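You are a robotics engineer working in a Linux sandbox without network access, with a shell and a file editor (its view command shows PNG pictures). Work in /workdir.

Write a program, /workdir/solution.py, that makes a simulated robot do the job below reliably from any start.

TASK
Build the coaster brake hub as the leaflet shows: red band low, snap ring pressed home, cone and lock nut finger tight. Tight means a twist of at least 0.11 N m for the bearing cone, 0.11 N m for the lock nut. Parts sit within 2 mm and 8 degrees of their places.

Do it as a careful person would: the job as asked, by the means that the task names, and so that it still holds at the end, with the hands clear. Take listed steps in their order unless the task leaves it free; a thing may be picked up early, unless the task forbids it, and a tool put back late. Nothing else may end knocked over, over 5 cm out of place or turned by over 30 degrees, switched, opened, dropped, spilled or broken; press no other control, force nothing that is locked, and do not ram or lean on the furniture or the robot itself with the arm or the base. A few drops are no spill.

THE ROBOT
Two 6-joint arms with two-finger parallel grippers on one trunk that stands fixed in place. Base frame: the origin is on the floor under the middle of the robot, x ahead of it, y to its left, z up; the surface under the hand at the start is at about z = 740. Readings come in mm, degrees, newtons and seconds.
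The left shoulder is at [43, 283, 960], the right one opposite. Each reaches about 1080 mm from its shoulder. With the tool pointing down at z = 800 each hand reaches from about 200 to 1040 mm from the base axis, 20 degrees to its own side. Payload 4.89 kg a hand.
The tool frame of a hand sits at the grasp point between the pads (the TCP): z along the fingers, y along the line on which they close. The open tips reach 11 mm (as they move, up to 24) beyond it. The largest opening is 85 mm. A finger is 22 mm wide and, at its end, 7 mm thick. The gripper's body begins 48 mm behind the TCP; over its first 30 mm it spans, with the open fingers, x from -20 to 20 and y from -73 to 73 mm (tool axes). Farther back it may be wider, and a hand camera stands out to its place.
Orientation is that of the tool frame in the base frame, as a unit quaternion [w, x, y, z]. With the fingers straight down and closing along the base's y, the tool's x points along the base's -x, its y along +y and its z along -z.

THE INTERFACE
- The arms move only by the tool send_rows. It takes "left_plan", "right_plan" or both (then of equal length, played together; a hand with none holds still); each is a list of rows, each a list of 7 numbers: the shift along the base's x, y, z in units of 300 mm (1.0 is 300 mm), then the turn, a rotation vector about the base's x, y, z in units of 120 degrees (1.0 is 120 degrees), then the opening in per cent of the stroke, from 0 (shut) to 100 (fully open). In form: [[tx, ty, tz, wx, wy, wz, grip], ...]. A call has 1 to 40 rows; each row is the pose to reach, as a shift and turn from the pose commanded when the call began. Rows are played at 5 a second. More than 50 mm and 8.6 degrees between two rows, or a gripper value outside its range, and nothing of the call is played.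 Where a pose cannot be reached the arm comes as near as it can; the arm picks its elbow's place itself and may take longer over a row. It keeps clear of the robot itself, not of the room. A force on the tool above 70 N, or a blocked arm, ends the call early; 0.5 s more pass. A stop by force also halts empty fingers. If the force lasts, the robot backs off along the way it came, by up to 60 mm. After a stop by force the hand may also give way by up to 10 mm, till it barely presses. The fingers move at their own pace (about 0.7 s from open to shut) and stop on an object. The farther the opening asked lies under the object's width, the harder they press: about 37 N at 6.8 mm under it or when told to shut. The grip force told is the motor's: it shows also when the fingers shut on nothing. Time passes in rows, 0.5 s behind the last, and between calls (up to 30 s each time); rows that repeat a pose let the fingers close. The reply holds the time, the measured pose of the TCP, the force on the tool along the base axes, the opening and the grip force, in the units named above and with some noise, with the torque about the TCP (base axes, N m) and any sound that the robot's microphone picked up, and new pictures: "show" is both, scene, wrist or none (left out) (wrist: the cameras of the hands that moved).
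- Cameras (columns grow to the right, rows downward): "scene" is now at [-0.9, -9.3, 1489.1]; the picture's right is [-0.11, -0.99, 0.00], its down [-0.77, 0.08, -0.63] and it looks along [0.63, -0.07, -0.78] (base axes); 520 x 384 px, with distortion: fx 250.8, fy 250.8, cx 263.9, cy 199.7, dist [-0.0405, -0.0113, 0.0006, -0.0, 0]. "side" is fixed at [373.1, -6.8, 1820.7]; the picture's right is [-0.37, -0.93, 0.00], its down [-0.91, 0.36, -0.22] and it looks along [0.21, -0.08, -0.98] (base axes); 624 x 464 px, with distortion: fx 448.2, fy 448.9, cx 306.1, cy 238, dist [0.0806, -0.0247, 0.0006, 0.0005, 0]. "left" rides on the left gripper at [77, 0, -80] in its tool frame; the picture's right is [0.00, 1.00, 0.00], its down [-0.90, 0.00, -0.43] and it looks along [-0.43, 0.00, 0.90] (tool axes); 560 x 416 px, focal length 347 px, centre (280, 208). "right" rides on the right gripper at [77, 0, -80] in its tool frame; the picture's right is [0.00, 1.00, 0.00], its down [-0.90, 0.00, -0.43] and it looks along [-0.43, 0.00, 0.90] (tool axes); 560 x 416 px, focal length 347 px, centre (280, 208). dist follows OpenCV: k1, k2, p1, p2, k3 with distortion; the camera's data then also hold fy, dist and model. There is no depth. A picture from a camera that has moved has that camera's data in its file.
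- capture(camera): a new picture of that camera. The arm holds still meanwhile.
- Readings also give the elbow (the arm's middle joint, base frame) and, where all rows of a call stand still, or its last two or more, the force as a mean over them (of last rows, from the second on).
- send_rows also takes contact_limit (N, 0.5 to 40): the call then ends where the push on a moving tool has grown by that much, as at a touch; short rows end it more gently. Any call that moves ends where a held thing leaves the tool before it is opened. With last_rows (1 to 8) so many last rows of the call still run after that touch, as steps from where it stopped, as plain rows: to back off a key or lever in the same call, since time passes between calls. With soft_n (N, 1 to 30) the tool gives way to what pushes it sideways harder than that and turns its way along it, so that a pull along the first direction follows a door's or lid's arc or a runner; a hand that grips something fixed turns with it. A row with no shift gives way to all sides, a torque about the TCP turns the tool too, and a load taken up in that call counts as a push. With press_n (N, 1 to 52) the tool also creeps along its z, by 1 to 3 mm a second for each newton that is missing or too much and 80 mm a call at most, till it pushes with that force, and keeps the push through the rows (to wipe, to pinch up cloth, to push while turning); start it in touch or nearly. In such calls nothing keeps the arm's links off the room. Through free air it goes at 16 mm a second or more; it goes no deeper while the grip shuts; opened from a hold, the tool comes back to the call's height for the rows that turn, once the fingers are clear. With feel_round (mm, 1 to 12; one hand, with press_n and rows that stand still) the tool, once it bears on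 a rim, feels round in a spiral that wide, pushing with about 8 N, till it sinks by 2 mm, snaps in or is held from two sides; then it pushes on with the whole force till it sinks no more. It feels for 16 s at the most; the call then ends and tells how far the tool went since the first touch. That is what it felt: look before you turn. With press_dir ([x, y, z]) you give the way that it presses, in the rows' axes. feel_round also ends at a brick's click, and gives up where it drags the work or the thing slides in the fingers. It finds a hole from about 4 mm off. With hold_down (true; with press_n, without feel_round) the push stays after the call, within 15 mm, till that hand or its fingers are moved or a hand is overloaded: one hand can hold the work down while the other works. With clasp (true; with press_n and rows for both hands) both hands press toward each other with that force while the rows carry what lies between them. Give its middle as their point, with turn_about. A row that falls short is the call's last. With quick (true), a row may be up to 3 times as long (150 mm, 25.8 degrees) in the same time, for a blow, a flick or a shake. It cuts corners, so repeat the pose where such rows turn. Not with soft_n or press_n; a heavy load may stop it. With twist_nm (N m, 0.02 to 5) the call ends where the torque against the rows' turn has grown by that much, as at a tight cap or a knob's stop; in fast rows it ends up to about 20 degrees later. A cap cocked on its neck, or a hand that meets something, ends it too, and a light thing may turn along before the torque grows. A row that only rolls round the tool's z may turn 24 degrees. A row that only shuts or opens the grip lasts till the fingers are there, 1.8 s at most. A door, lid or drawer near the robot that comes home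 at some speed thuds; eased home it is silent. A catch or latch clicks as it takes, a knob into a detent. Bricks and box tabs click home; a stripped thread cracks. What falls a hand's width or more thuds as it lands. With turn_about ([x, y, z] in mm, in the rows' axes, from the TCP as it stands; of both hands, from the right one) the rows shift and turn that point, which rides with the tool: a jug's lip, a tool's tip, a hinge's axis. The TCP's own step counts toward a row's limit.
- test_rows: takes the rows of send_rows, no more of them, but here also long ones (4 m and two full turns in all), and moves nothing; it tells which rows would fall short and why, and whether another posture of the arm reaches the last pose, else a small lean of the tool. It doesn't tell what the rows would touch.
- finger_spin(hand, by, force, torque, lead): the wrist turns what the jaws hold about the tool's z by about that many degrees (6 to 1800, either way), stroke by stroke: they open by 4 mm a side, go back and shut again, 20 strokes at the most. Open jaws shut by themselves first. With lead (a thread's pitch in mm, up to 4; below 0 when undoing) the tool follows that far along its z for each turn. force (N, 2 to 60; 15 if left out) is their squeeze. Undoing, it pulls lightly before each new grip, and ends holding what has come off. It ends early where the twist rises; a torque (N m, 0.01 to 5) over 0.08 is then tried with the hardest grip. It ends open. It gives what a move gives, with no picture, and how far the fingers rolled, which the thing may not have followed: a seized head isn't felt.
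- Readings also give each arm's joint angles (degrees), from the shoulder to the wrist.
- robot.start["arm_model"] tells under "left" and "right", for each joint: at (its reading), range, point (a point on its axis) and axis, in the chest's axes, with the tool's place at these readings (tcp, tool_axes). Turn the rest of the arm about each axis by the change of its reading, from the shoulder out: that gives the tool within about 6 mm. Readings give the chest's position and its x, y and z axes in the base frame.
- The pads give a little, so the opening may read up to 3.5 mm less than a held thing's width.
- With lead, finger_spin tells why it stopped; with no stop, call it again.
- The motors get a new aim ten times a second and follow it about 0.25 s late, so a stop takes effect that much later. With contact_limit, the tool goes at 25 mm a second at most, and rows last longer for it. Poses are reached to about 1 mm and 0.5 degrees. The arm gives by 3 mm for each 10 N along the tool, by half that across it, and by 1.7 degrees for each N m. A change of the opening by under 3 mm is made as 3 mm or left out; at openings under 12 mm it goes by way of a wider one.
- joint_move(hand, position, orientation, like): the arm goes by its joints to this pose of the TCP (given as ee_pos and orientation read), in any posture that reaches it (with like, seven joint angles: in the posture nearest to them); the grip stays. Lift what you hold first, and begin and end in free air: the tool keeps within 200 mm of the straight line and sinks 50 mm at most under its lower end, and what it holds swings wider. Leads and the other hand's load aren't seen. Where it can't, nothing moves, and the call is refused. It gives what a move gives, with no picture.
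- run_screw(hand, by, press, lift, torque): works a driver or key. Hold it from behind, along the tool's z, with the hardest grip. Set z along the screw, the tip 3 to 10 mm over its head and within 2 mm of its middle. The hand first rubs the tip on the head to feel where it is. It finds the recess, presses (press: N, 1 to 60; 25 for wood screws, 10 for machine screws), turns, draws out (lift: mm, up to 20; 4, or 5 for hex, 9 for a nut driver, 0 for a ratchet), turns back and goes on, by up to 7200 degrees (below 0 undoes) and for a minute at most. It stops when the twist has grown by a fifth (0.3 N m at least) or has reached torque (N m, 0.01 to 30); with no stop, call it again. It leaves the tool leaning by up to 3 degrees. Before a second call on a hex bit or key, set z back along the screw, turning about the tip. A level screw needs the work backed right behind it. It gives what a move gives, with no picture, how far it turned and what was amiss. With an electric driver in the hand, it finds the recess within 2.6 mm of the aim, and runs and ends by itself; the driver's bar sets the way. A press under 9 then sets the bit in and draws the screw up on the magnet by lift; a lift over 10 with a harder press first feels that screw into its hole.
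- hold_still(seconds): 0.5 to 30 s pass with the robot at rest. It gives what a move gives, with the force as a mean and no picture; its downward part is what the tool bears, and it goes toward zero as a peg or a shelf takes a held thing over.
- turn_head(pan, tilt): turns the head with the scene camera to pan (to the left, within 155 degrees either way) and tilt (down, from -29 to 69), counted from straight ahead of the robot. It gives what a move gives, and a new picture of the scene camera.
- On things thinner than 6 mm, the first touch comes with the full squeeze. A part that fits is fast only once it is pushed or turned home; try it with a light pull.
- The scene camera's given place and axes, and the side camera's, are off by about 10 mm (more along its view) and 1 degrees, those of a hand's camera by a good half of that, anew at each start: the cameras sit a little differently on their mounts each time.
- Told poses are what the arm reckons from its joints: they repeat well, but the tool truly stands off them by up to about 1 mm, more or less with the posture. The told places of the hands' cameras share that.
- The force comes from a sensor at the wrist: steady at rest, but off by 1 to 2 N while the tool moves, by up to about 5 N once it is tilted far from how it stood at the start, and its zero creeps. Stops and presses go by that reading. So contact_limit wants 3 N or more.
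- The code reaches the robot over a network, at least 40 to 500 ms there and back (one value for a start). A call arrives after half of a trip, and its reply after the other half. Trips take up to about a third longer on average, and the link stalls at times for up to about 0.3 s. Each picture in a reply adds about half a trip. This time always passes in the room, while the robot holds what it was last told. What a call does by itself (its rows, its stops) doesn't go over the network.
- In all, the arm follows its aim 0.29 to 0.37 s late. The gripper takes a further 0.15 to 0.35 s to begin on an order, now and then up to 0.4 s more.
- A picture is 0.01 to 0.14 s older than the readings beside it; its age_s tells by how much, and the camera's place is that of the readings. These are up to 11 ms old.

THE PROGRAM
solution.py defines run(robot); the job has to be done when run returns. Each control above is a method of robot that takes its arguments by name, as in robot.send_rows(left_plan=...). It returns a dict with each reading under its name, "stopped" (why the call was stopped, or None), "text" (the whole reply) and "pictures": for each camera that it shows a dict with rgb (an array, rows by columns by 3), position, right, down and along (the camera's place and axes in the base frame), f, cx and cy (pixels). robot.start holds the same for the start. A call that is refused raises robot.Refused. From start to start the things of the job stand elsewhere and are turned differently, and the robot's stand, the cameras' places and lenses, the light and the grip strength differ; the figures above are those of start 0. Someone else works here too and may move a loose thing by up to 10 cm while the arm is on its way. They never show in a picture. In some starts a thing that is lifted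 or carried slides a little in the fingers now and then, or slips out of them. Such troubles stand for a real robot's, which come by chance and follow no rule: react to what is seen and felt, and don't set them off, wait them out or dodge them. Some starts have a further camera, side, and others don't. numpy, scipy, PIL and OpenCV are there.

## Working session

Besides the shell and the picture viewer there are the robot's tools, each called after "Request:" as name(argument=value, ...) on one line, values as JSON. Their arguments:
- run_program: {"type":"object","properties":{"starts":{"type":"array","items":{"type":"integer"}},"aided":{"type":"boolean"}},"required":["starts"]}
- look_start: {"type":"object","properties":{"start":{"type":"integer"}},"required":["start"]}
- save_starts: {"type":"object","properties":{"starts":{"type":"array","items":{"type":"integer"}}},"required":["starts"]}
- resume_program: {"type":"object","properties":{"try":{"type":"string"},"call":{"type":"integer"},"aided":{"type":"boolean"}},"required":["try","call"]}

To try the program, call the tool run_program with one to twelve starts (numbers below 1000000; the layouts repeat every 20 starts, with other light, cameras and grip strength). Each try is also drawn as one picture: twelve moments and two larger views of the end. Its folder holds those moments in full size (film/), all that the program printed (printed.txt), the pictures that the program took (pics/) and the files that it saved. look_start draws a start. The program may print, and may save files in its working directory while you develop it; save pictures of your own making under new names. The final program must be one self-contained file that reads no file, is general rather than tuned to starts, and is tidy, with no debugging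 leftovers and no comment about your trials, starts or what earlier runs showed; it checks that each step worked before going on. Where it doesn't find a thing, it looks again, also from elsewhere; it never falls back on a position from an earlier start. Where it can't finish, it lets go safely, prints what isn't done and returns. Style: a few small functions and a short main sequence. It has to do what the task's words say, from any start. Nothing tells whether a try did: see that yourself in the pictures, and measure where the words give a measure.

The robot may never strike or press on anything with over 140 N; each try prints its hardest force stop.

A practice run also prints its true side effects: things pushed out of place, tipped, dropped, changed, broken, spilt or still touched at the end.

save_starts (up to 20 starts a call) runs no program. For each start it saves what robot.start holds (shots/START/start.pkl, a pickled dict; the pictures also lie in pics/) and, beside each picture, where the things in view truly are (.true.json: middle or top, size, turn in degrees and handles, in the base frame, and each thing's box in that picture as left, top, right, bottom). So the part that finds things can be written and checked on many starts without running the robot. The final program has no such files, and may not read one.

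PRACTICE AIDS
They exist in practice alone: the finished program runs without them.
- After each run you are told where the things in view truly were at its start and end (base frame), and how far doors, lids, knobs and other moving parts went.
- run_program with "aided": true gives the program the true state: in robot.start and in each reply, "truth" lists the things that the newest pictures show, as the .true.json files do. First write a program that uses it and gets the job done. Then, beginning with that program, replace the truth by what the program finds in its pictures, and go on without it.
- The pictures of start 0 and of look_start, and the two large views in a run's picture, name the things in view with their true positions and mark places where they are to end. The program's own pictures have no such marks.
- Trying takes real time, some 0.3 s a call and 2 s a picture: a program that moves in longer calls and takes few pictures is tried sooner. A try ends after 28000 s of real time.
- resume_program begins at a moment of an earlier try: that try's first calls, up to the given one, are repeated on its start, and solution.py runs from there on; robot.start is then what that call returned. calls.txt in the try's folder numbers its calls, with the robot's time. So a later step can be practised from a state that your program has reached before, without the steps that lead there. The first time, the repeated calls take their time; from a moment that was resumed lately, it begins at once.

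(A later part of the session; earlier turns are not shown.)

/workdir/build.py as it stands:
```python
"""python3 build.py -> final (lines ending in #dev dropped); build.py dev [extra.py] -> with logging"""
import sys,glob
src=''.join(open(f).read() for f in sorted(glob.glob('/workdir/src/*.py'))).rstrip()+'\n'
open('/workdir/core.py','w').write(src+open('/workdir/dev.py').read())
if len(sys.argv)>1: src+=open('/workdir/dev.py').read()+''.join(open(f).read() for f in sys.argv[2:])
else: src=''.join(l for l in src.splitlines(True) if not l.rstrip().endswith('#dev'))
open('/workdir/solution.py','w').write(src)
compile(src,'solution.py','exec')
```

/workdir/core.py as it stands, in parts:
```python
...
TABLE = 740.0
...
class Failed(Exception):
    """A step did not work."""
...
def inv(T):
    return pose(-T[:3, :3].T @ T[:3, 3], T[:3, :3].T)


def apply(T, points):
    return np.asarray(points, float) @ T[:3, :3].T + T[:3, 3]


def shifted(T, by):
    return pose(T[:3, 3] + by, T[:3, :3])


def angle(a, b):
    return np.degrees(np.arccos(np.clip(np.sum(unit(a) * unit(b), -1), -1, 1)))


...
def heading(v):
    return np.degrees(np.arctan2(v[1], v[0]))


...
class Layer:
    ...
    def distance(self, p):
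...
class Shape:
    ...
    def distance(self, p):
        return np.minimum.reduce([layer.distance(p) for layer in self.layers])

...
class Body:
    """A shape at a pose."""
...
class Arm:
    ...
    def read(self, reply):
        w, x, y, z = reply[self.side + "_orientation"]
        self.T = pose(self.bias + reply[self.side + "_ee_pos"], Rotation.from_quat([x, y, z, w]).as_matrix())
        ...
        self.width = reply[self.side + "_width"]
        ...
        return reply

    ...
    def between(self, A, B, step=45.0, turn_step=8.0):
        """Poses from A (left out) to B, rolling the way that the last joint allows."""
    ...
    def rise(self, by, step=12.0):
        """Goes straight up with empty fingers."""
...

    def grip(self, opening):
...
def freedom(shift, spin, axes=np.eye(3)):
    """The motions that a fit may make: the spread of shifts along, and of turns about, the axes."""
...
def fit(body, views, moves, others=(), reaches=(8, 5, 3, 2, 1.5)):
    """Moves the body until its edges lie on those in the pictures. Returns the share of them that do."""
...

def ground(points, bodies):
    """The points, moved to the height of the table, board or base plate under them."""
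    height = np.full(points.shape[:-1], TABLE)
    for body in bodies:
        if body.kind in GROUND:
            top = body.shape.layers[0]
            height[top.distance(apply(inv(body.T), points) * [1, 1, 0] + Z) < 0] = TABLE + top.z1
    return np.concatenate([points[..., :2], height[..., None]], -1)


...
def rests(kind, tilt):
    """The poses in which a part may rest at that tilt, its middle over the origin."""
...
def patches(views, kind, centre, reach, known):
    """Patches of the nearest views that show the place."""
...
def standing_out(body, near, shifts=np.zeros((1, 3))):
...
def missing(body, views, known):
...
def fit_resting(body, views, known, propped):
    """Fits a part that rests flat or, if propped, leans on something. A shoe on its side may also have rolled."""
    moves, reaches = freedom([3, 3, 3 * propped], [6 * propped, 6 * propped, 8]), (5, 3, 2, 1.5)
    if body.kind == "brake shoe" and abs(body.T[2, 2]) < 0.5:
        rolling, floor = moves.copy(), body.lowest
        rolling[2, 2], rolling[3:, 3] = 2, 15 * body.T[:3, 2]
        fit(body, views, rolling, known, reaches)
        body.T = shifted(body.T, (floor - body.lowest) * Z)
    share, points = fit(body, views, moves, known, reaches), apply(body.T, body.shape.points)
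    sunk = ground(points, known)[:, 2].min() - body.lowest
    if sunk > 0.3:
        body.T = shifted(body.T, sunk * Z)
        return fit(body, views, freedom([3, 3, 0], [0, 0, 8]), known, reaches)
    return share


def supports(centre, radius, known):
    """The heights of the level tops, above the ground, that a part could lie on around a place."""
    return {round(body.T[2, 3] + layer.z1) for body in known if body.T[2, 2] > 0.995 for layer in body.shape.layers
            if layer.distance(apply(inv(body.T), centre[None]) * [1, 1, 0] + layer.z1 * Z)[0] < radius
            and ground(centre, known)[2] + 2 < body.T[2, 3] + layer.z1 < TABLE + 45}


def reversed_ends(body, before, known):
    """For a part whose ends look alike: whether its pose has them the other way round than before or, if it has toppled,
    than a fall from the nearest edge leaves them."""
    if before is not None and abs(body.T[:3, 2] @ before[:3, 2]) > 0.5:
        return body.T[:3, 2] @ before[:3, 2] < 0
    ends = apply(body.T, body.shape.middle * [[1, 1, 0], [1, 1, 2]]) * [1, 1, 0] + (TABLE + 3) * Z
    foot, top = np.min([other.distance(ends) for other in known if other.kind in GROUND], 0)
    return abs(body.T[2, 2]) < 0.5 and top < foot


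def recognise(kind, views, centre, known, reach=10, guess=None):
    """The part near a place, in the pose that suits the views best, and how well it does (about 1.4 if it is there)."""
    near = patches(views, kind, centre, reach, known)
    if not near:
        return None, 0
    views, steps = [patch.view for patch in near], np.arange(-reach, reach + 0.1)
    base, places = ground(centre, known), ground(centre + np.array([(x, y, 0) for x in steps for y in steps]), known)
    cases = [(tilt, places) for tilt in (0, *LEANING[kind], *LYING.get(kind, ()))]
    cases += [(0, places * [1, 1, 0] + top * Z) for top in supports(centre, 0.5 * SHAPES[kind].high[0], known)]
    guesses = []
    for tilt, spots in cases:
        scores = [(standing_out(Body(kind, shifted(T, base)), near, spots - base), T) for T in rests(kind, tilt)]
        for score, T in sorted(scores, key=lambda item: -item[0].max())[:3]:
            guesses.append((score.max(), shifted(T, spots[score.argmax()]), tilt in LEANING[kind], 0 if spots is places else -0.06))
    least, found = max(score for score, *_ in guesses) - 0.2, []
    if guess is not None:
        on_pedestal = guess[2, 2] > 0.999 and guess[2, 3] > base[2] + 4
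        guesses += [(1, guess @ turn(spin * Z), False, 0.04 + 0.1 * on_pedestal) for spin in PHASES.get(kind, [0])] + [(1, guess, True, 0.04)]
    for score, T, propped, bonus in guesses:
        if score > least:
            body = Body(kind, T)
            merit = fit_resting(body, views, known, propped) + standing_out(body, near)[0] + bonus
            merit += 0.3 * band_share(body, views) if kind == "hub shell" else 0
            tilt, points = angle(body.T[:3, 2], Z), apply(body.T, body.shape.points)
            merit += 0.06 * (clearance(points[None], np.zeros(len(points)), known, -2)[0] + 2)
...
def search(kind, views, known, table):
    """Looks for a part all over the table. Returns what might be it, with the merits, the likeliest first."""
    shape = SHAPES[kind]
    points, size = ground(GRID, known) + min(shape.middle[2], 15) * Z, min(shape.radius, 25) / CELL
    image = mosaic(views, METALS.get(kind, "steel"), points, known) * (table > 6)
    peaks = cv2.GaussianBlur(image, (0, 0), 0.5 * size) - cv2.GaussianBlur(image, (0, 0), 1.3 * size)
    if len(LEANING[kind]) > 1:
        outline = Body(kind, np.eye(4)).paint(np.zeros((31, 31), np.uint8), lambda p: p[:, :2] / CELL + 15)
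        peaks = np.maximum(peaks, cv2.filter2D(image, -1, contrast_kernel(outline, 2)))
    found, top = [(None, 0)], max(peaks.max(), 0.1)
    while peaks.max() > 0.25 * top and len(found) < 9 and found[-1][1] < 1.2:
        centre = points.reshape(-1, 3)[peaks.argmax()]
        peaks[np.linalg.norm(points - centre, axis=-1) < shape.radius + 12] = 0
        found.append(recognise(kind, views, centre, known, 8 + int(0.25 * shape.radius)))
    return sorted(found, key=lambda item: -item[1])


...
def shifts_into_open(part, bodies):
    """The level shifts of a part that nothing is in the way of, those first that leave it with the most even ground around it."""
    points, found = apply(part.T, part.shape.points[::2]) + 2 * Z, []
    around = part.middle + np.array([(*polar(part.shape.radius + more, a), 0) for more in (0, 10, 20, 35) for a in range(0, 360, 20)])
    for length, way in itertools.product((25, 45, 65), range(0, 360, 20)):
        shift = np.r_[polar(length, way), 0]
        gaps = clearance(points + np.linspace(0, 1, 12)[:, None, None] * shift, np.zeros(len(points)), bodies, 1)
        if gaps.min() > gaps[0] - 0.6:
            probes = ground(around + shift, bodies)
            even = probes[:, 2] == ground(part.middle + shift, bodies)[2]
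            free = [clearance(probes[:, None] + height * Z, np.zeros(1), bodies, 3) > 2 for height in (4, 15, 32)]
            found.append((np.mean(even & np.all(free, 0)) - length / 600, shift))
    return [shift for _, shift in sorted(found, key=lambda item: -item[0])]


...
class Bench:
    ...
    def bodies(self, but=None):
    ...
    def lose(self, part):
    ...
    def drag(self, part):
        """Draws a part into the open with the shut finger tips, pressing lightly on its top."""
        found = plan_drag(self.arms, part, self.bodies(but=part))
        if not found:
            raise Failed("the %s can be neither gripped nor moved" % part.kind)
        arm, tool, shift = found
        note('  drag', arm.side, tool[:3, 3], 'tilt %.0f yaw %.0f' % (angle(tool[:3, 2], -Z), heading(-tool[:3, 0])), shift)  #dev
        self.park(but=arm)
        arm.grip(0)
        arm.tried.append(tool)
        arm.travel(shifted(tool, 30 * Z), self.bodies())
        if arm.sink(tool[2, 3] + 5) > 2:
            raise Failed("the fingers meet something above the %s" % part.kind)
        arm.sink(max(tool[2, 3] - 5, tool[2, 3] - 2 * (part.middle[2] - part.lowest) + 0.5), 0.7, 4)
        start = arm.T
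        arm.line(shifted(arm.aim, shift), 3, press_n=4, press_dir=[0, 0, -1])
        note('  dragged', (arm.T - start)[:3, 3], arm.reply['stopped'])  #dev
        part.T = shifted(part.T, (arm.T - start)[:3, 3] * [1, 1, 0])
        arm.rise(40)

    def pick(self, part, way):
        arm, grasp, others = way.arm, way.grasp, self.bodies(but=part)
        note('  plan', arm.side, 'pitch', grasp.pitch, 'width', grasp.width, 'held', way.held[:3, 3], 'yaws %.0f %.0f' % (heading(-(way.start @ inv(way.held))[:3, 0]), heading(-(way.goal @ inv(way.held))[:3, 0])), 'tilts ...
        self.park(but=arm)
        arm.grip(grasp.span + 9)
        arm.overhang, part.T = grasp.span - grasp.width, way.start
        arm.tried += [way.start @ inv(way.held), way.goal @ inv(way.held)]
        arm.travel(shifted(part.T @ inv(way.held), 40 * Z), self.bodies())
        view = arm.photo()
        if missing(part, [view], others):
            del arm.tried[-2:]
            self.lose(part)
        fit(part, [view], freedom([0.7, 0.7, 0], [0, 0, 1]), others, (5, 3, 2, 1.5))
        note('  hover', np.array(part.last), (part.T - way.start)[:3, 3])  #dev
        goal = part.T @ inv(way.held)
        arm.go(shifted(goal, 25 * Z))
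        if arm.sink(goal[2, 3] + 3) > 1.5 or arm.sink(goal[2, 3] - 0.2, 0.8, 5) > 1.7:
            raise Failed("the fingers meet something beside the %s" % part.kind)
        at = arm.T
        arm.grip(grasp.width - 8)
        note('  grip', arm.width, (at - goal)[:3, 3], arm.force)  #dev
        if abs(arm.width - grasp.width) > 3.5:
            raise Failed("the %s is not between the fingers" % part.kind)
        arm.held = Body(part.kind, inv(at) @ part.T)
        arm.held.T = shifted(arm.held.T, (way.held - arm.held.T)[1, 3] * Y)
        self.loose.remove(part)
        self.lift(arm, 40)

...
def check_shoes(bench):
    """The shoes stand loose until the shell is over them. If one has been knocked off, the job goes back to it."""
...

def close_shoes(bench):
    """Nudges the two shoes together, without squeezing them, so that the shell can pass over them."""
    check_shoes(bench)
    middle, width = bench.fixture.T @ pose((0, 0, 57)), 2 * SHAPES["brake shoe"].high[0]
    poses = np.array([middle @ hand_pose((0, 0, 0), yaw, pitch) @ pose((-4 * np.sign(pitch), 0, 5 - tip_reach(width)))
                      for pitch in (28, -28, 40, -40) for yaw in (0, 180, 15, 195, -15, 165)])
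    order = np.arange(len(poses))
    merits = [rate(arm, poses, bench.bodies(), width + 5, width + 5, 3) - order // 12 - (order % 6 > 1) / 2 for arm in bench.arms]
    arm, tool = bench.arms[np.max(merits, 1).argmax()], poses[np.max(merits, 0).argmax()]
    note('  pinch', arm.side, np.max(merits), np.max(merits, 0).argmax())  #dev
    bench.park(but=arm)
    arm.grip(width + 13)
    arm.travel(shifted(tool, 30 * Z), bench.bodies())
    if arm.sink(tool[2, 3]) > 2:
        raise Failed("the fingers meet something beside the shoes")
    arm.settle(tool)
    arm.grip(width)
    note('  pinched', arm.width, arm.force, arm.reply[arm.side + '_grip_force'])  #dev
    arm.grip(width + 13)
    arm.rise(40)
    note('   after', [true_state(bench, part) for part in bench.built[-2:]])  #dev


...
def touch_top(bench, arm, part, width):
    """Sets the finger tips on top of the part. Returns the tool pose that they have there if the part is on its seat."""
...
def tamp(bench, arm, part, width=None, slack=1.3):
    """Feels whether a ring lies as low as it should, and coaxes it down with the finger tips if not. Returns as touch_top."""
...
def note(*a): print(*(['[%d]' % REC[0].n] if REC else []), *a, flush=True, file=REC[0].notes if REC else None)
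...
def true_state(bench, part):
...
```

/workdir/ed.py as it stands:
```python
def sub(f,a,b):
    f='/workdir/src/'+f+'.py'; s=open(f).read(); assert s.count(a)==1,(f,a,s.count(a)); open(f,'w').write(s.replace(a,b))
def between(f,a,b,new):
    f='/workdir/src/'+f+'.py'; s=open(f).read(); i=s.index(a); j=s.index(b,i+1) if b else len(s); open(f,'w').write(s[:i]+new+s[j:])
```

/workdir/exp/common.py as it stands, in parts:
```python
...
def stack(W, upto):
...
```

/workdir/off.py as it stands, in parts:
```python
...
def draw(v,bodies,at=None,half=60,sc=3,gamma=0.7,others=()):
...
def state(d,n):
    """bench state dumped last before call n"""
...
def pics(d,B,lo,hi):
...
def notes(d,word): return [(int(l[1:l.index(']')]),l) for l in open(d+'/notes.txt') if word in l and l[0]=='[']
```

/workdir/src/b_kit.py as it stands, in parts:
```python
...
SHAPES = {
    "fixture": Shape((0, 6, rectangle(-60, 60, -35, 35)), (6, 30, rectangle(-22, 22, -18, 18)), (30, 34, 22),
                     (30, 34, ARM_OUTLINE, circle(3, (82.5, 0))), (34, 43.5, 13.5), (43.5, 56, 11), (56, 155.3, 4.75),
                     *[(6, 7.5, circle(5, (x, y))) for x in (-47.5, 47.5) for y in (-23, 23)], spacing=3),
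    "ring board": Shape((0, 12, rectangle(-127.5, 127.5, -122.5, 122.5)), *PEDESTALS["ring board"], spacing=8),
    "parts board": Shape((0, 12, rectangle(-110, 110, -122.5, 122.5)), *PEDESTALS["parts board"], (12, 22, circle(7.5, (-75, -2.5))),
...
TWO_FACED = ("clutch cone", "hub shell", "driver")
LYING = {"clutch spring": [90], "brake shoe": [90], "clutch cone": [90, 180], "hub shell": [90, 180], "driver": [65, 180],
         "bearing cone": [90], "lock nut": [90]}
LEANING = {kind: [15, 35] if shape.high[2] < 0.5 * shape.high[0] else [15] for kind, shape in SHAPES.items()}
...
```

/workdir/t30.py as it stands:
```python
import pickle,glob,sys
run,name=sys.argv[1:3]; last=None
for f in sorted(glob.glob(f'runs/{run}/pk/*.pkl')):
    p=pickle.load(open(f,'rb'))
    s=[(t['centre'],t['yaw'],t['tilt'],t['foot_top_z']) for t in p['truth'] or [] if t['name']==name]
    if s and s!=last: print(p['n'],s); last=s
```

View /workdir/v/m.png

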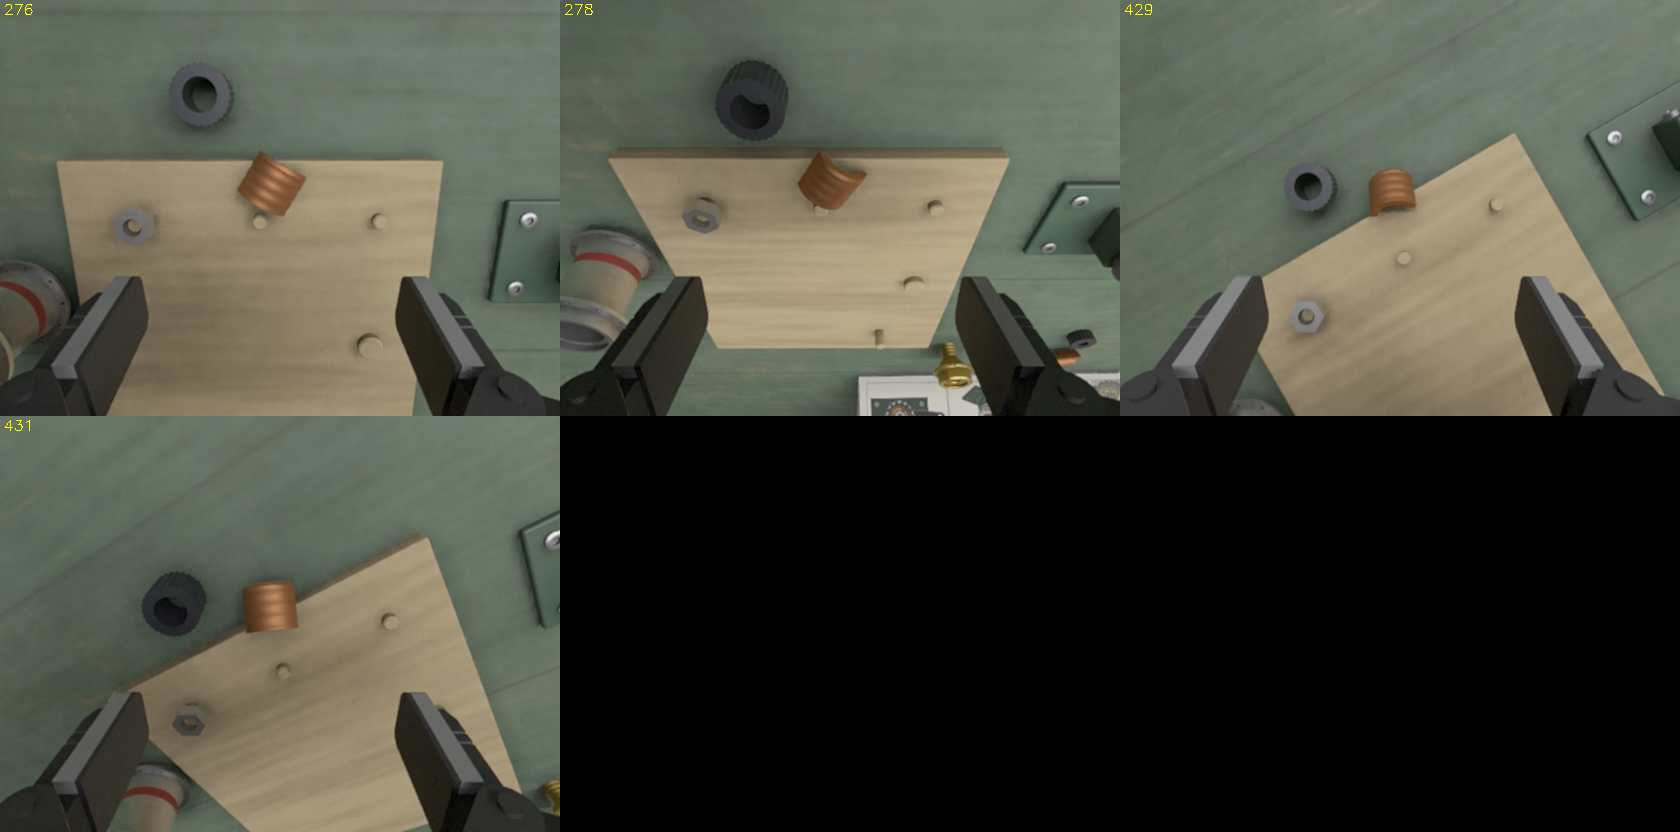

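```bash
cd /workdir && grep -v '  seat ' runs/049_start53/notes.txt | sed -n '/STEP 5/,/STEP 7/p' | cut -c1-230 | awk '!/wiggle/ || NR%4==0' | tail -48; python3 t30.py 049_start53 'brake shoe' | cut -c1-170 | tail -5
```

```text
[324] STEP 5 clutch cone t=680
[328]   shoes [1.   0.98]
[332]   inspect 1.39 [ 747.85 -128.68  752.  ] [-0.37 -0.01  0.  ] tilt 0.0 yaw -0 ['1.37/0', '1.18/3', '1.10/3', '1.02/179']
[332]   plan right pitch -28 width 31 held [-6.81 -0.   32.88] yaws -15 30 tilts 28 28 [550.38 -61.72 807.  ]
[335]   hover [1.   0.73] [ 0.26 -0.31  0.  ]
[337]    sink  0.8 [ 0.3 -0.7  0.6]
[338]    sink  -0.2 [ 0.4 -0.5  1.1]
[339]   grip 30.8 [ 0.06 -0.31 -0.43] [ 0.46 -0.47  1.12]
[342]   in hand 0.59 (slid 0.68) [0.39 0.1  0.21] [-0.05 -0.1  -0.03] width 30.8  [(array([-0.6 ,  1.75, -0.  ]), 0)]
[348]    settle 0.7 [ 0.44 -0.3  92.01]
[349]    sink  0.4 [ 1.4  0.3 -0.3]
[353]    settle 0.6 [ 0.24 -0.3   6.61]
[354]    sink  the force on the tool changed 4.6 [1.  0.4 1. ]
[357]      wiggle 0.9 120.0 [0.74 0.4 ] 0.2 [ 1.52 -0.23  5.37]
[361]      wiggle 1.8 0.0 [ 1.74 -0.3 ] 0.2 [-0.52 -0.39  5.93]
[365]      wiggle 1.8 144.0 [-0.66  1.6 ] -0.8 [ 2.82 -0.03  4.37]
[368]    sink  0.8 [0.1 0.  3.5]
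[377]   seated 0.64 [0.64 0.58 0.26] [-1.31 -1.73 -0.83] [ 0.36 -0.46 -0.36] [([549.0, -62.0, 819.0], -119.0, 0, [807.0, 831.0])]
[377]     through 0.14 [0.57 0.51]
[377] STEP 6 hub shell t=768
[381]   shoes [1.   0.99]
[381]   pinch right 1.5149787615936656 0
[384]    sink  -0.3 [-0.5 -1.5  0.5]
[387]    settle 0.55 [-0.23 -0.49 -0.31]
[388]   pinched 32.8 [-0.58 -1.03  0.52] 0.0
[392]    after [[([541.0, -60.0, 798.0], 92.0, 0, [785.0, 811.0]), ([559.0, -60.0, 798.0], -90.0, 0, [785.0, 811.0])], [([551.0, -62.0, 823.0], -165.0, 3, [810.0, 835.0])]]
[396]   inspect 1.18 [ 635.33 -349.    787.  ] [ 0.12 -0.36  0.  ] tilt 0.0 yaw -0 ['1.14/0', '1.09/179', '0.81/10', '0.78/10']
[396]   plan right pitch 0 width 47 held [ 0.    0.   82.97] yaws -0 30 tilts 0 0 [550.38 -61.72 778.5 ]
[399]   hover [1.   0.76] [-0.66  0.32  0.  ]
[401]    sink  -0.1 [ 0.2 -0.5  0.8]
[402]    sink  -0.5 [ 0.1 -0.5  0.8]
[403]   grip 46.3 [ 0.79 -0.53 -0.67] [-0.07 -0.16  0.68]
[406]   in hand 0.52 (slid 0.53) [-0.1   0.04  0.02] [-0.11  0.15 -0.01] width 46.3  [(array([0.53, 1.77, 0.39]), 1)]
[410]    settle 0.55 [ -0.26   0.41 120.78]
[411]    sink  -0.5 [ 0.5 -0.1 -1.9]
[413]    settle 0.5 [ 0.24 -0.39 32.68]
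[414]    sink  1.2 [ 0.7 -0.7  1.7]
[422]   seated 0.69 [0.69 0.62 0.61] [ 0.12 -0.03 -0.92] [-0.04 -0.02  0.1 ] [([551.0, -60.0, 813.0], -8.0, 0, [778.0, 848.0])]
[422]     through 0.14 [0.77 0.73]
[422] STEP 7 large ball ring t=850
321 [([540.0, -60.0, 798.0], 90.0, 0, [785.0, 811.0]), ([559.0, -61.0, 798.0], -90.0, 0, [785.0, 811.0])]
374 [([539.0, -61.0, 798.0], 89.0, 0, [785.0, 811.0]), ([560.0, -60.0, 798.0], -89.0, 0, [785.0, 811.0])]
394 [([541.0, -60.0, 798.0], 92.0, 0, [785.0, 811.0]), ([559.0, -60.0, 798.0], -90.0, 0, [785.0, 811.0])]
419 [([541.0, -60.0, 798.0], 92.0, 0, [785.0, 811.0]), ([559.0, -60.0, 798.0], -89.0, 0, [785.0, 811.0])]
672 [([541.0, -60.0, 798.0], 92.0, 0, [785.0, 811.0]), ([559.0, -60.0, 798.0], -90.0, 0, [785.0, 811.0])]
```

```bash
cd /workdir && cp core.py core_old.py && python3 - <<'EOF'
from ed import *
# hover check
sub('g_bench','''        if missing(part, [view], others):
            del arm.tried[-2:]
            self.lose(part)
        fit(part, [view], freedom([0.7, 0.7, 0], [0, 0, 1]), others, (5, 3, 2, 1.5))
        note('  hover', np.array(part.last), (part.T - way.start)[:3, 3])  #dev
''','''        if fit(part, [view], freedom([0.7, 0.7, 0], [0, 0, 1]), others, (5, 3, 2, 1.5)) < 0.2 and missing(part, [view], others):
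            arm.tried.pop()
            self.lose(part)
        note('  hover', (part.T - way.start)[:3, 3])  #dev
''')
# clutch check
between('h_job','def close_shoes(bench):','    middle, width = bench.fixture.T','''def pinch_shoes(bench):
    """Nudges the two shoes together, without squeezing them. Returns the arm that did it."""
''')
sub('h_job','''    arm.rise(40)
    note('   after', [true_state(bench, part) for part in bench.built[-2:]])  #dev
''','''    arm.rise(60)
    return arm


def close_shoes(bench):
    """Brings the shoes in so that the shell can pass over them. That may lift the clutch cone, which is then coaxed back."""
    check_shoes(bench)
    clutch = bench.built[-1]
    for _ in range(3):
        arm = pinch_shoes(bench)
        lifted = (touch_top(bench, arm, clutch, 20) - arm.T)[2, 3] < -1.6
        if lifted:
            tamp(bench, arm, clutch, 20, 1.6)
        arm.rise(8, 5)
        arm.grip(32)
        arm.rise(70)
        if not lifted:
            return
    raise Failed("the clutch cone does not stay down between the shoes")
''')
# ground with inset
sub('e_find','''def ground(points, bodies):
    """The points, moved to the height of the table, board or base plate under them."""''','''def ground(points, bodies, inset=0.0):
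    """The points, moved to the height of the table or of the board or base plate that they lie over by more than the inset."""''')
sub('e_find','* [1, 1, 0] + Z) < 0] = TABLE + top.z1','* [1, 1, 0] + top.z1 / 2 * Z) < -inset] = TABLE + top.z1')
sub('e_find','sunk = ground(points, known)[:, 2].min() - body.lowest','sunk = (ground(points, known, 2) - points)[:, 2].max()')
EOF
grep -n "def distance" -A14 src/a_geometry.py | head -50; grep -n "def fit" -A32 src/d_vision.py
```

```text
98:    def distance(self, p):
99-        u, v = (p[..., 0] - self.low[0]) / self.cell, (p[..., 1] - self.low[1]) / self.cell
100-        i, j = np.clip(u, 0, self.field.shape[1] - 1), np.clip(v, 0, self.field.shape[0] - 1)
101-        flat = self.field[(j + 0.5).astype(int), (i + 0.5).astype(int)]
102-        beyond = np.hypot(u - i, v - j) * self.cell
103-        flat = np.where(beyond > 0, np.hypot(beyond + 2, np.maximum(flat - 2, 0)), flat)
104-        tall = np.maximum(self.z0 - p[..., 2], p[..., 2] - self.z1)
105-        return np.hypot(np.maximum(flat, 0), np.maximum(tall, 0)) + np.minimum(np.maximum(flat, tall), 0)
106-
107-
108-class Shape:
109-    """A solid made of layers, with sample points along its creases and along painted loops (outline, height)."""
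110-
111-    def __init__(self, *layers, spacing=2.0, painted=()):
112-        self.layers, self.spacing = [Layer(*layer) for layer in layers], spacing
--
135:    def distance(self, p):
136-        return np.minimum.reduce([layer.distance(p) for layer in self.layers])
137-
138-    def edges(self, eye):
139-        """Points and tangents of the creases, and of the walls' outlines as seen from the eye."""
140-        points, tangents = [self.points], [self.tangents]
141-        for layer in self.layers:
142-            count = max(1, int((layer.z1 - layer.z0) / self.spacing))
143-            heights = layer.z0 + (np.arange(count) + 0.5) * (layer.z1 - layer.z0) / count
144-            for loop in layer.loops:
145-                step, to_eye = np.roll(loop, -1, 0) - loop, eye[:2] - loop
146-                facing = step[:, 1] * to_eye[:, 0] > step[:, 0] * to_eye[:, 1]
147-                for corner in loop[facing != np.roll(facing, 1)]:
148-                    points.append(np.c_[np.tile(corner, (count, 1)), heights])
149-                    tangents.append(np.tile(Z, (count, 1)))
--
171:    def distance(self, points):
172-        return self.shape.distance(apply(inv(self.T), points))
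173-
174-    def hides(self, points, eye):
175-        """Which of the points this body hides from the eye."""
176-        start = apply(inv(self.T), points)
177-        ray = apply(inv(self.T), eye) - start
178-        length = np.linalg.norm(ray, axis=1)
179-        ray = ray / length[:, None] + 1e-9
180-        a, b = (self.shape.low - start) / ray, (self.shape.high - start) / ray
181-        first, last = np.maximum(np.minimum(a, b).max(1), 0.6), np.minimum(np.maximum(a, b).min(1), length)
182-        hit = last > first
183-        if hit.any():
184-            t = first[hit, None] + (last - first)[hit, None] * np.linspace(0, 1, 32) ** 1.3
185-            hit[hit] = self.shape.distance(start[hit, None] + ray[hit, None] * t[..., None]).min(1) < -0.25
165:def fit(body, views, moves, others=(), reaches=(8, 5, 3, 2, 1.5)):
166-    """Moves the body until its edges lie on those in the pictures. Returns the share of them that do."""
167-    start, pivot, x, share = body.T, body.middle, np.zeros(6), 0.0
168-    for reach in reaches:
169-        edges = [(view, *seen_edges(body, view, others)) for view in views]
170-        edges = [edge for edge in edges if len(edge[1])]
171-        if not edges:
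172-            return 0.0
173-        for _ in range(3):
174-            rows = []
175-            for view, points, tangents in edges:
176-                points = apply(body.T, points)
177-                normal, offset, strength = edge_offsets(view, points, tangents @ body.T[:3, :3].T, reach)
178-                local = (points - view.eye) @ view.T[:3, :3]
179-                pull = np.c_[normal, -np.sum(normal * local[:, :2], 1) / local[:, 2]] @ view.T[:3, :3].T * (view.focal / local[:, 2:])
180-                rows.append(np.c_[pull, np.radians(np.cross(points - body.middle, pull)), offset, strength])
181-            rows = np.concatenate(rows)
182-            J, offset, strength, step = rows[:, :6] @ moves, rows[:, 6], rows[:, 7], np.zeros(6)
183-            for _ in range(4):
184-                weight = 0.5 * strength / (1 + ((offset - J @ step) / (0.35 * reach)) ** 2) ** 2 * 1.5 / reach
185-                step = np.linalg.solve(J.T * weight @ J + np.eye(6), J.T @ (weight * offset) - x)
186-            x = x + step
187-            body.T = pose((moves @ x)[:3]) @ turn((moves @ x)[3:], pivot) @ start
188-            share = np.mean(strength * np.exp(-0.5 * ((offset - J @ step) / 0.8) ** 2))
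189-    return share
190-
```

```bash
cd /workdir && python3 - <<'EOF'
from ed import *
between('e_find','def supports(centre, radius, known):','def reversed_ends(','''def relief(centre, span, known):
    """Per millimetre around a place, the height of what a part could lie or lean on there."""
    cells = centre + np.stack(np.mgrid[-span:span + 1, -span:span + 1, :1], -1)[:, :, 0]
    heights = np.full(cells.shape[:2], TABLE)
    for body in [body for body in known if body.T[2, 2] > 0.995 and body.distance(centre[None])[0] < 1.5 * span]:
        for layer in [layer for layer in body.shape.layers if body.T[2, 3] + layer.z1 < TABLE + 45]:
            over = layer.distance(apply(inv(body.T), cells) * [1, 1, 0] + (layer.z0 + layer.z1) / 2 * Z) < -0.5
            heights[over] = np.maximum(heights[over], body.T[2, 3] + layer.z1)
    return heights


def rough_poses(kind, near, centre, known, reach, askew):
    """Poses in which the part stands out well, each with how well, whether it leans, and a bonus for being likely."""
    def perched(T):
        points = apply(T, SHAPES[kind].points[::2])
        cells = np.int32((places[:, None] - centre + points)[..., :2] + len(heights) / 2)
        return np.c_[places[:, :2], (heights[cells[..., 0], cells[..., 1]] - points[:, 2]).max(1)]

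    steps, found = np.arange(-reach, reach + 0.1), []
    base, places = ground(centre, known), ground(centre + np.array([(x, y, 0) for x in steps for y in steps]), known)
    heights = relief(base, int(reach + SHAPES[kind].radius) + 2, known)
    cases = [(tilt, tilt in LEANING[kind], False) for tilt in (0, *LEANING[kind], *LYING.get(kind, ()))]
    if np.ptp(heights) > 2:
        cases += [(tilt, tilt > 0, True) for tilt in (0, *range(30, 160 if kind in TWO_FACED else 100, 20)) if askew or not tilt]
    for tilt, propped, raised in cases:
        options = [(T, perched(T) if raised else places) for T in rests(kind, tilt)]
        scores = [(standing_out(Body(kind, shifted(T, base)), near, spots - base), T, spots) for T, spots in options]
        for score, T, spots in sorted(scores, key=lambda item: -item[0].max())[:3]:
            found.append((score.max(), shifted(T, spots[score.argmax()]), propped, -0.06 * raised))
    return found


''')
between('e_find','def recognise(','    least, found = max(','''def recognise(kind, views, centre, known, reach=10, guess=None, askew=True):
    """The part near a place, in the pose that suits the views best, and how well it does (about 1.4 if it is there)."""
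    near = patches(views, kind, centre, reach, known)
    if not near:
        return None, 0
    views, guesses = [patch.view for patch in near], rough_poses(kind, near, centre, known, reach, askew)
''')
sub('e_find','guess[2, 3] > base[2] + 4','guess[2, 3] > ground(centre, known)[2] + 4')
sub('e_find','known, 8 + int(0.25 * shape.radius)))','known, 8 + int(0.25 * shape.radius), askew=False))')
sub('f_plan','''            found.append((np.mean(even & np.all(free, 0)) - length / 600, shift))''','''            step = ground(part.middle + shift, bodies)[2] != ground(points, bodies)[points[:, 2].argmin(), 2]
            found.append((np.mean(even & np.all(free, 0)) - length / 600 - 0.5 * step, shift))''')
EOF
python3 build.py dev; cat > t36.py <<'EOF'
"""regression of recognise on logged inspects: t36.py glob"""
from off import *
import sys, core_old
def err(b,truth):
    c=[t for t in truth if t['name']==b.kind]
    if not c: return None
    t=min(c,key=lambda t:np.linalg.norm(np.array(t['centre'])-b.middle))
    tl=angle(b.T[:3,2],Z); dt=abs(tl-t['tilt'])
    if b.kind not in TWO_FACED: dt=min(dt,abs(180-tl-t['tilt']))
    return np.array(t['centre'])-b.middle, dt, t['tilt']
n_all=0; tt=[0,0]
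for d in sorted(sum([glob.glob(g) for g in sys.argv[1:]],[])):
    L=open(d+'/notes.txt').read().split('\n'); kind=None; last=None
    for i,l in enumerate(L):
        if 'STEP' in l: kind=' '.join(l.split()[3:-1])
        if ' inspect ' in l:
            n=int(l[1:l.index(']')]); m=re.search(r'inspect (\S+) \[(.*?)\] \[(.*?)\]',l); mid=np.array(m[2].split(),float); was=mid-np.array(m[3].split(),float)
            if last is not None and np.linalg.norm(last-mid)<1.5: continue
            last=mid
            B=state(d,n); V=pics(d,B,n-5,n)[-2:]
            if len(V)<2: continue
            own=[p for p in B.loose if p.kind==kind and np.linalg.norm(p.middle-was)<15]
            known=[o for o in B.bodies() if o not in own and not (o.kind==kind and o in B.loose and len([p for p in B.loose if p.kind==kind])==1)]
            g=own[0].T if own else None
            t0=time.time(); a,ma=core_old.recognise(kind,V,was,known,guess=g); t1=time.time(); b,mb=recognise(kind,V,was,known,guess=g); tt[0]+=t1-t0; tt[1]+=time.time()-t1
            n_all+=1
            if a is None: continue
            ea,eb=err(a,V[-1].truth),err(b,V[-1].truth)
            if np.linalg.norm(a.middle-b.middle)>0.7 or angle(a.T[:3,2],b.T[:3,2])>3 or abs(ma-mb)>0.1 or (eb and (eb[1]>5 or np.linalg.norm(eb[0])>3.5)):
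                print(d[5:],n,kind,'old %.2f'%ma,ea and (ea[0].round(1),round(ea[1])),'| new %.2f'%mb,eb and (eb[0].round(1),round(eb[1]),eb[2]),flush=True)
print(n_all,np.round(tt))
EOF
timeout 560 python3 t36.py runs/049_start55 runs/047_start26 runs/047_start24 runs/049_start50 runs/047_start22
```

```text
049_start55 278 brake shoe old 1.44 (array([ 0.6, -1.3,  2.2]), 1) | new 1.35 (array([ 1.7, -1. , -0.6]), 0, 90)
049_start55 366 brake shoe old 0.11 (array([30.3, -6.8, -0.6]), 32) | new 0.11 (array([30.3, -6.8, -0.6]), 32, 122)
049_start55 431 brake shoe old 1.21 (array([ 1.8, -5.4,  2.4]), 32) | new 1.21 (array([ 1.8, -5.4,  2.4]), 32, 122)
049_start55 495 brake shoe old 0.85 (array([ 0.5, -1.2, -0.8]), 31) | new 1.12 (array([ 0.4, -1. ,  0.5]), 11, 132)
84 [ 77. 163.]
```

```bash
cd /workdir && cat > t37.py <<'EOF'
from off import *
d='runs/049_start55'; ims=[]
for n,was in ((431,[630.6,-201.3,754.2]),(495,[630.2,-201.5,752.6])):
    B=state(d,n); V=pics(d,B,n-5,n)[-2:]; known=[o for o in B.bodies() if not(o.kind=='brake shoe' and o in B.loose)]
    b,m=recognise('brake shoe',V,np.array(was),known)
    print(n,[t['centre'] for t in V[-1].truth if t['name']=='brake shoe'])
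    for a,mm in b.alts[:6]: print('  %.2f'%mm,a.middle,'tilt %.0f'%angle(a.T[:3,2],Z),'axis %.0f'%heading(a.T[:3,2]),'back',a.T[:3,0],'low %.1f'%a.lowest)
    for a,mm in b.alts[:2]: ims+=[draw(v,[a],half=45,sc=4) for v in V]
cv2.imwrite('v/m.png',np.vstack([np.hstack(ims[:4]),np.hstack(ims[4:])]))
EOF
python3 t37.py
```

```text
431 [[710.0, -8.0, 798.0], [632.0, -207.0, 755.0]]
  1.18 [ 632.01 -204.21  753.9 ] tilt 55 axis -23 back [-0.57  0.14  0.81] low 740.0
  1.16 [ 632.64 -202.86  753.81] tilt 55 axis -23 back [-0.49  0.32  0.81] low 740.0
  1.12 [ 628.21 -200.78  755.12] tilt 90 axis 67 back [-0.69  0.29  0.66] low 740.0
  1.09 [ 633.98 -203.22  758.16] tilt 90 axis 67 back [ 0.63 -0.26 -0.73] low 748.7
  1.00 [ 628.73 -204.47  758.32] tilt 59 axis -23 back [ 0.15 -0.71 -0.69] low 744.2
  0.99 [ 631.91 -205.58  755.19] tilt 66 axis -26 back [-0.47 -0.05  0.88] low 741.3
495 [[710.0, -8.0, 798.0], [632.0, -204.0, 754.0]]
  1.12 [ 630.97 -202.62  753.54] tilt 49 axis -5 back [-0.65  0.07  0.76] low 740.0
  1.12 [ 631.6  -203.    753.51] tilt 59 axis -7 back [-0.53 -0.04  0.85] low 740.0
  1.11 [ 631.8  -203.05  753.07] tilt 61 axis -8 back [-0.49 -0.05  0.87] low 739.8
  1.10 [ 630.84 -202.7   753.86] tilt 49 axis -5 back [-0.65  0.11  0.76] low 740.0
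  1.03 [ 631.61 -202.91  754.35] tilt 41 axis -11 back [-0.74  0.13  0.66] low 740.0
  1.02 [ 631.61 -202.68  754.29] tilt 41 axis -10 back [-0.74  0.16  0.66] low 740.0
```

View /workdir/v/m.png

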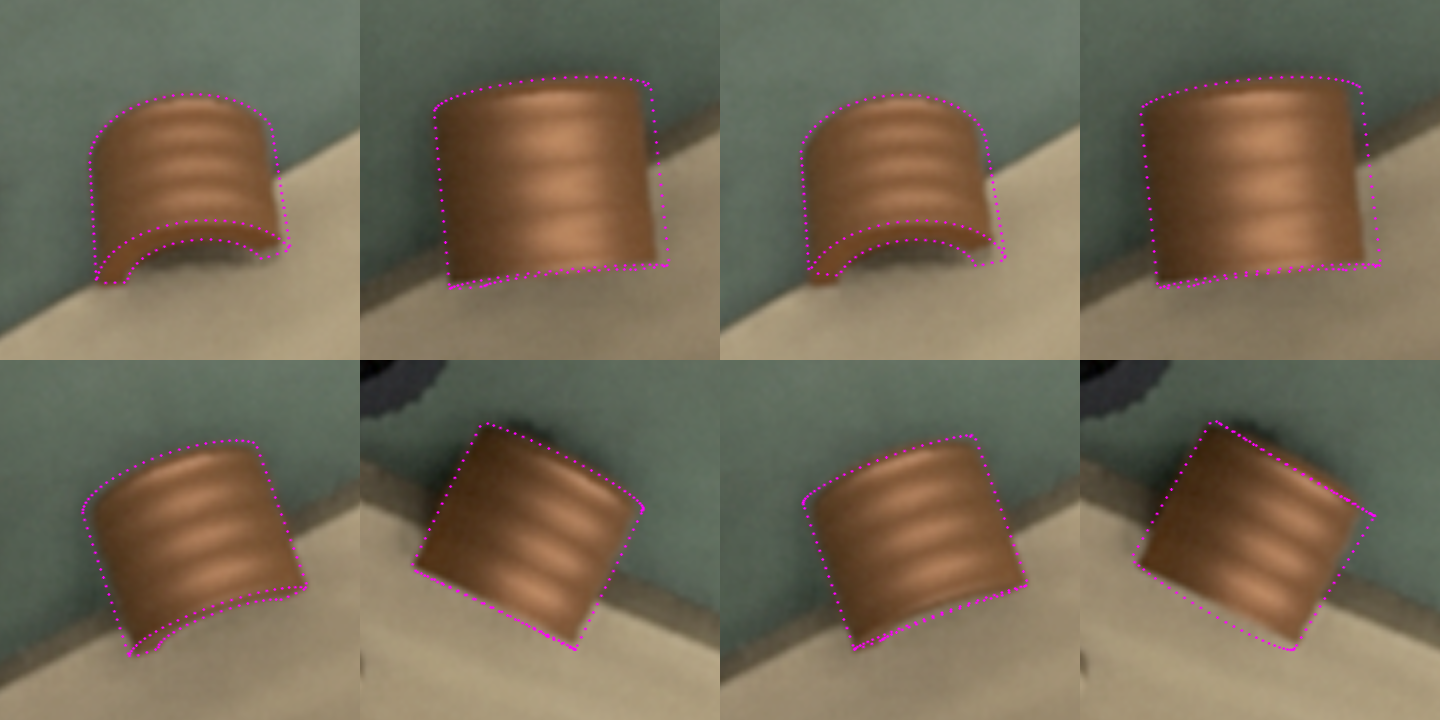

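```bash
cd /workdir && python3 - <<'EOF'
from ed import *
sub('e_find','if body.kind == "brake shoe" and abs(body.T[2, 2]) < 0.5:','if body.kind == "brake shoe" and abs(body.T[2, 2]) < 0.9:')
sub('e_find','propped, -0.06 * raised))','propped, -0.06 * (raised and not propped)))')
EOF
python3 build.py dev; python3 t37.py | grep -A2 '^4'; (timeout 560 python3 t36.py runs/049_start5[0239] runs/047_start2[16] > /tmp/r1.txt &  timeout 560 python3 t36.py runs/049_start4[59] runs/049_start56 runs/043_start1[15] runs/047_start17 > /tmp/r2.txt; wait); cat /tmp/r1.txt /tmp/r2.txt
```

```text
431 [[710.0, -8.0, 798.0], [632.0, -207.0, 755.0]]
  1.29 [ 632.69 -203.38  753.03] tilt 56 axis -23 back [-0.5   0.26  0.82] low 739.9
  1.18 [ 630.58 -205.66  755.5 ] tilt 56 axis -22 back [-0.6  -0.07  0.79] low 740.0
--
495 [[710.0, -8.0, 798.0], [632.0, -204.0, 754.0]]
  1.18 [ 631.6  -203.    753.51] tilt 59 axis -7 back [-0.53 -0.04  0.85] low 740.0
  1.17 [ 630.92 -202.63  753.68] tilt 49 axis -5 back [-0.65  0.09  0.76] low 740.0
049_start59 187 clutch spring old 1.25 (array([ 0.2, -1.8, -0.8]), 6) | new 1.25 (array([ 0.2, -1.8, -0.8]), 6, 0)
108 [ 95. 184.]
043_start15 511 driver old 0.87 (array([-8.9, 11.4,  7.2]), 44) | new 0.87 (array([-8.9, 11.4,  7.2]), 44, 109)
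043_start15 571 driver old 0.97 (array([-3.5,  5. , -4. ]), 65) | new 0.97 (array([-3.5,  5. , -4. ]), 65, 65)
043_start15 644 driver old 0.04 (array([39.1, 46.6, -4. ]), 66) | new 0.04 (array([39.1, 46.6, -4. ]), 66, 66)
043_start15 711 driver old 0.04 (array([39.6, 51.8, -4. ]), 66) | new 0.04 (array([39.6, 51.8, -4. ]), 66, 66)
043_start15 780 driver old 0.04 (array([32.6, 53.2, -4. ]), 65) | new 0.04 (array([32.6, 53.2, -4. ]), 65, 65)
043_start15 849 driver old 0.62 (array([12.9,  0.6,  0.2]), 1) | new 0.62 (array([12.9,  0.6,  0.2]), 1, 66)
95 [ 85. 159.]
```

```bash
cd /workdir && python3 res.py 049_start49:243:1 049_start55:361:2 049_start53:377:1
```

```text
049_start49 call 243 545.3 06_0243.pkl
049_start55 call 361 779.7 04_0361.pkl
049_start53 call 377 767.8 06_0377.pkl
```

Request:
resume_program(try="049_start53", call=377, aided=true)

```text
start 53: the program ran to its end; ended at 875 s after 53 calls; force stops 0; side effects: none; picture: runs/050_start53/film.png
truly, at the start (base frame, mm): large dust cover middle [570.0, 109.0, 764.0], turned -80.0 degrees; large ball ring middle [555.0, 197.0, 765.0], turned -80.0 degrees; clutch spring middle [432.0, 95.0, 747.0], turned 43.0 degrees; brake shoe middle [536.0, -104.0, 759.0], turned -10.0 degrees; brake shoe middle [478.0, -362.0, 747.0], turned -78.0 degrees; clutch cone middle [748.0, -127.0, 752.0], turned -164.0 degrees; hub shell middle [635.0, -347.0, 787.0], turned -38.0 degrees; large ball ring middle [723.0, 221.0, 765.0], turned -80.0 degrees; driver middle [440.0, -233.0, 760.0], turned -60.0 degrees; small dust cover middle [629.0, 296.0, 763.0], turned -80.0 degrees; hub sprocket middle [663.0, 125.0, 765.0], turned -80.0 degrees; small ball ring middle [643.0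, 212.0, 764.0], turned -80.0 degrees; snap ring middle [540.0, 281.0, 764.0], turned -80.0 degrees; bearing cone middle [779.0, -328.0, 745.0], turned 172.0 degrees; lock nut middle [540.0, -387.0, 762.0], turned -88.0 degrees; hub parts board middle [625.0, -319.0, 754.0], turned -88.0 degrees
truly, at the end (base frame, mm): large dust cover middle [550.0, -60.0, 776.0], turned -108.0 degrees; large ball ring middle [551.0, -61.0, 781.0], turned -88.0 degrees; clutch spring middle [549.0, -60.0, 803.0], turned 52.0 degrees; brake shoe middle [540.0, -60.0, 798.0], turned 91.0 degrees; brake shoe middle [559.0, -60.0, 798.0], turned -90.0 degrees; clutch cone middle [549.0, -60.0, 819.0], turned -153.0 degrees; hub shell middle [550.0, -61.0, 813.0], turned -7.0 degrees; large ball ring middle [723.0, 221.0, 765.0], turned -80.0 degrees; driver middle [440.0, -233.0, 760.0], turned -60.0 degrees; small dust cover middle [629.0, 296.0, 763.0], turned -80.0 degrees; hub sprocket middle [663.0, 125.0, 765.0], turned -80.0 degrees; small ball ring middle [643.0, 212.0, 764.0], turned -80.0 degrees; snap ring middle [540.0, 281.0, 764.0], turned -80.0 degrees; bearing cone middle [779.0, -328.0, 745.0], turned 172.0 degrees; lock nut middle [540.0, -387.0, 762.0], turned -88.0 degrees
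```

Request:
resume_program(try="049_start55", call=361, aided=true)

```text
start 55: the program ran to its end; ended at 1412 s after 314 calls; force stops 0; side effects: none; picture: runs/051_start55/film.png
truly, at the start (base frame, mm): large dust cover middle [586.0, 120.0, 764.0], turned -80.0 degrees; large ball ring middle [569.0, 208.0, 765.0], turned -80.0 degrees; clutch spring middle [656.0, -382.0, 747.0], turned 35.0 degrees; brake shoe middle [939.0, 57.0, 753.0], turned 55.0 degrees; brake shoe middle [659.0, -173.0, 765.0], turned -137.0 degrees; clutch cone middle [605.0, -249.0, 752.0], turned 122.0 degrees; hub shell middle [731.0, -372.0, 775.0], turned -160.0 degrees; large ball ring middle [738.0, 234.0, 765.0], turned -80.0 degrees; driver middle [906.0, -88.0, 760.0], turned -15.0 degrees; small dust cover middle [643.0, 308.0, 763.0], turned -80.0 degrees; hub sprocket middle [679.0, 137.0, 765.0], turned -80.0 degrees; small ball ring middle [658.0, 225.0, 764.0], turned -80.0 degrees; snap ring middle [554.0, 292.0, 764.0], turned -80.0 degrees; bearing cone middle [879.0, 46.0, 745.0], turned -129.0 degrees; lock nut middle [675.0, -290.0, 762.0], turned -90.0 degrees; hub parts board middle [762.0, -225.0, 754.0], turned -90.0 degrees
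truly, at the end (base frame, mm): large dust cover middle [700.0, -10.0, 776.0], turned 14.0 degrees; large ball ring middle [700.0, -10.0, 781.0], turned -55.0 degrees; clutch spring middle [700.0, -10.0, 803.0], turned 112.0 degrees; brake shoe middle [710.0, -9.0, 798.0], turned 96.0 degrees; brake shoe middle [690.0, -10.0, 798.0], turned -89.0 degrees; clutch cone middle [700.0, -10.0, 819.0], turned 2.0 degrees; hub shell middle [731.0, -372.0, 775.0], turned -160.0 degrees; large ball ring middle [738.0, 234.0, 765.0], turned -80.0 degrees; driver middle [906.0, -88.0, 760.0], turned -15.0 degrees; small dust cover middle [643.0, 308.0, 763.0], turned -80.0 degrees; hub sprocket middle [679.0, 137.0, 765.0], turned -80.0 degrees; small ball ring middle [658.0, 225.0, 764.0], turned -80.0 degrees; snap ring middle [554.0, 292.0, 764.0], turned -80.0 degrees; bearing cone middle [879.0, 46.0, 745.0], turned -129.0 degrees; lock nut middle [676.0, -290.0, 762.0], turned -90.0 degrees
Trouble: the brake shoe is no longer where it was.
Trouble: the right arm was stopped: stopped in row 6 (right hand): the held thing left the tool; the commanded pose is now the measured one.
Trouble: the right arm was stopped: stopped in row 5 (right hand): the held thing left the tool; the commanded pose is now the measured one.
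```

Request:
resume_program(try="049_start49", call=243, aided=true)

```text
start 49: the program ran to its end; ended at 860 s after 153 calls; force stops 0; side effects: none; picture: runs/052_start49/film.png
truly, at the start (base frame, mm): large dust cover middle [630.0, 177.0, 764.0], turned -92.0 degrees; large ball ring middle [633.0, 267.0, 765.0], turned -92.0 degrees; clutch spring middle [582.0, 36.0, 747.0], turned -152.0 degrees; brake shoe middle [831.0, 89.0, 753.0], turned 161.0 degrees; brake shoe middle [566.0, -107.0, 753.0], turned -122.0 degrees; clutch cone middle [847.0, -20.0, 752.0], turned 2.0 degrees; hub shell middle [696.0, -376.0, 769.0], turned 178.0 degrees; large ball ring middle [803.0, 257.0, 765.0], turned -92.0 degrees; driver middle [887.0, -176.0, 772.0], turned 80.0 degrees; small dust cover middle [725.0, 349.0, 763.0], turned -92.0 degrees; hub sprocket middle [725.0, 174.0, 765.0], turned -92.0 degrees; small ball ring middle [723.0, 264.0, 764.0], turned -92.0 degrees; snap ring middle [635.0, 352.0, 764.0], turned -92.0 degrees; bearing cone middle [558.0, -198.0, 745.0], turned 55.0 degrees; lock nut middle [667.0, -235.0, 762.0], turned -99.0 degrees; hub parts board middle [764.0, -185.0, 754.0], turned -99.0 degrees
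truly, at the end (base frame, mm): large dust cover middle [650.0, 40.0, 776.0], turned -122.0 degrees; large ball ring middle [650.0, 40.0, 781.0], turned 166.0 degrees; clutch spring middle [651.0, 40.0, 803.0], turned 103.0 degrees; brake shoe middle [659.0, 40.0, 798.0], turned -90.0 degrees; brake shoe middle [641.0, 40.0, 798.0], turned 90.0 degrees; clutch cone middle [650.0, 40.0, 819.0], turned -104.0 degrees; hub shell middle [651.0, 41.0, 813.0], turned 107.0 degrees; large ball ring middle [803.0, 257.0, 765.0], turned -92.0 degrees; driver middle [887.0, -176.0, 772.0], turned 80.0 degrees; small dust cover middle [725.0, 349.0, 763.0], turned -92.0 degrees; hub sprocket middle [725.0, 174.0, 765.0], turned -92.0 degrees; small ball ring middle [723.0, 264.0, 764.0], turned -92.0 degrees; snap ring middle [635.0, 352.0, 764.0], turned -92.0 degrees; bearing cone middle [558.0, -198.0, 745.0], turned 55.0 degrees; lock nut middle [667.0, -235.0, 762.0], turned -99.0 degrees
Trouble: the hub shell is no longer where it was.
```

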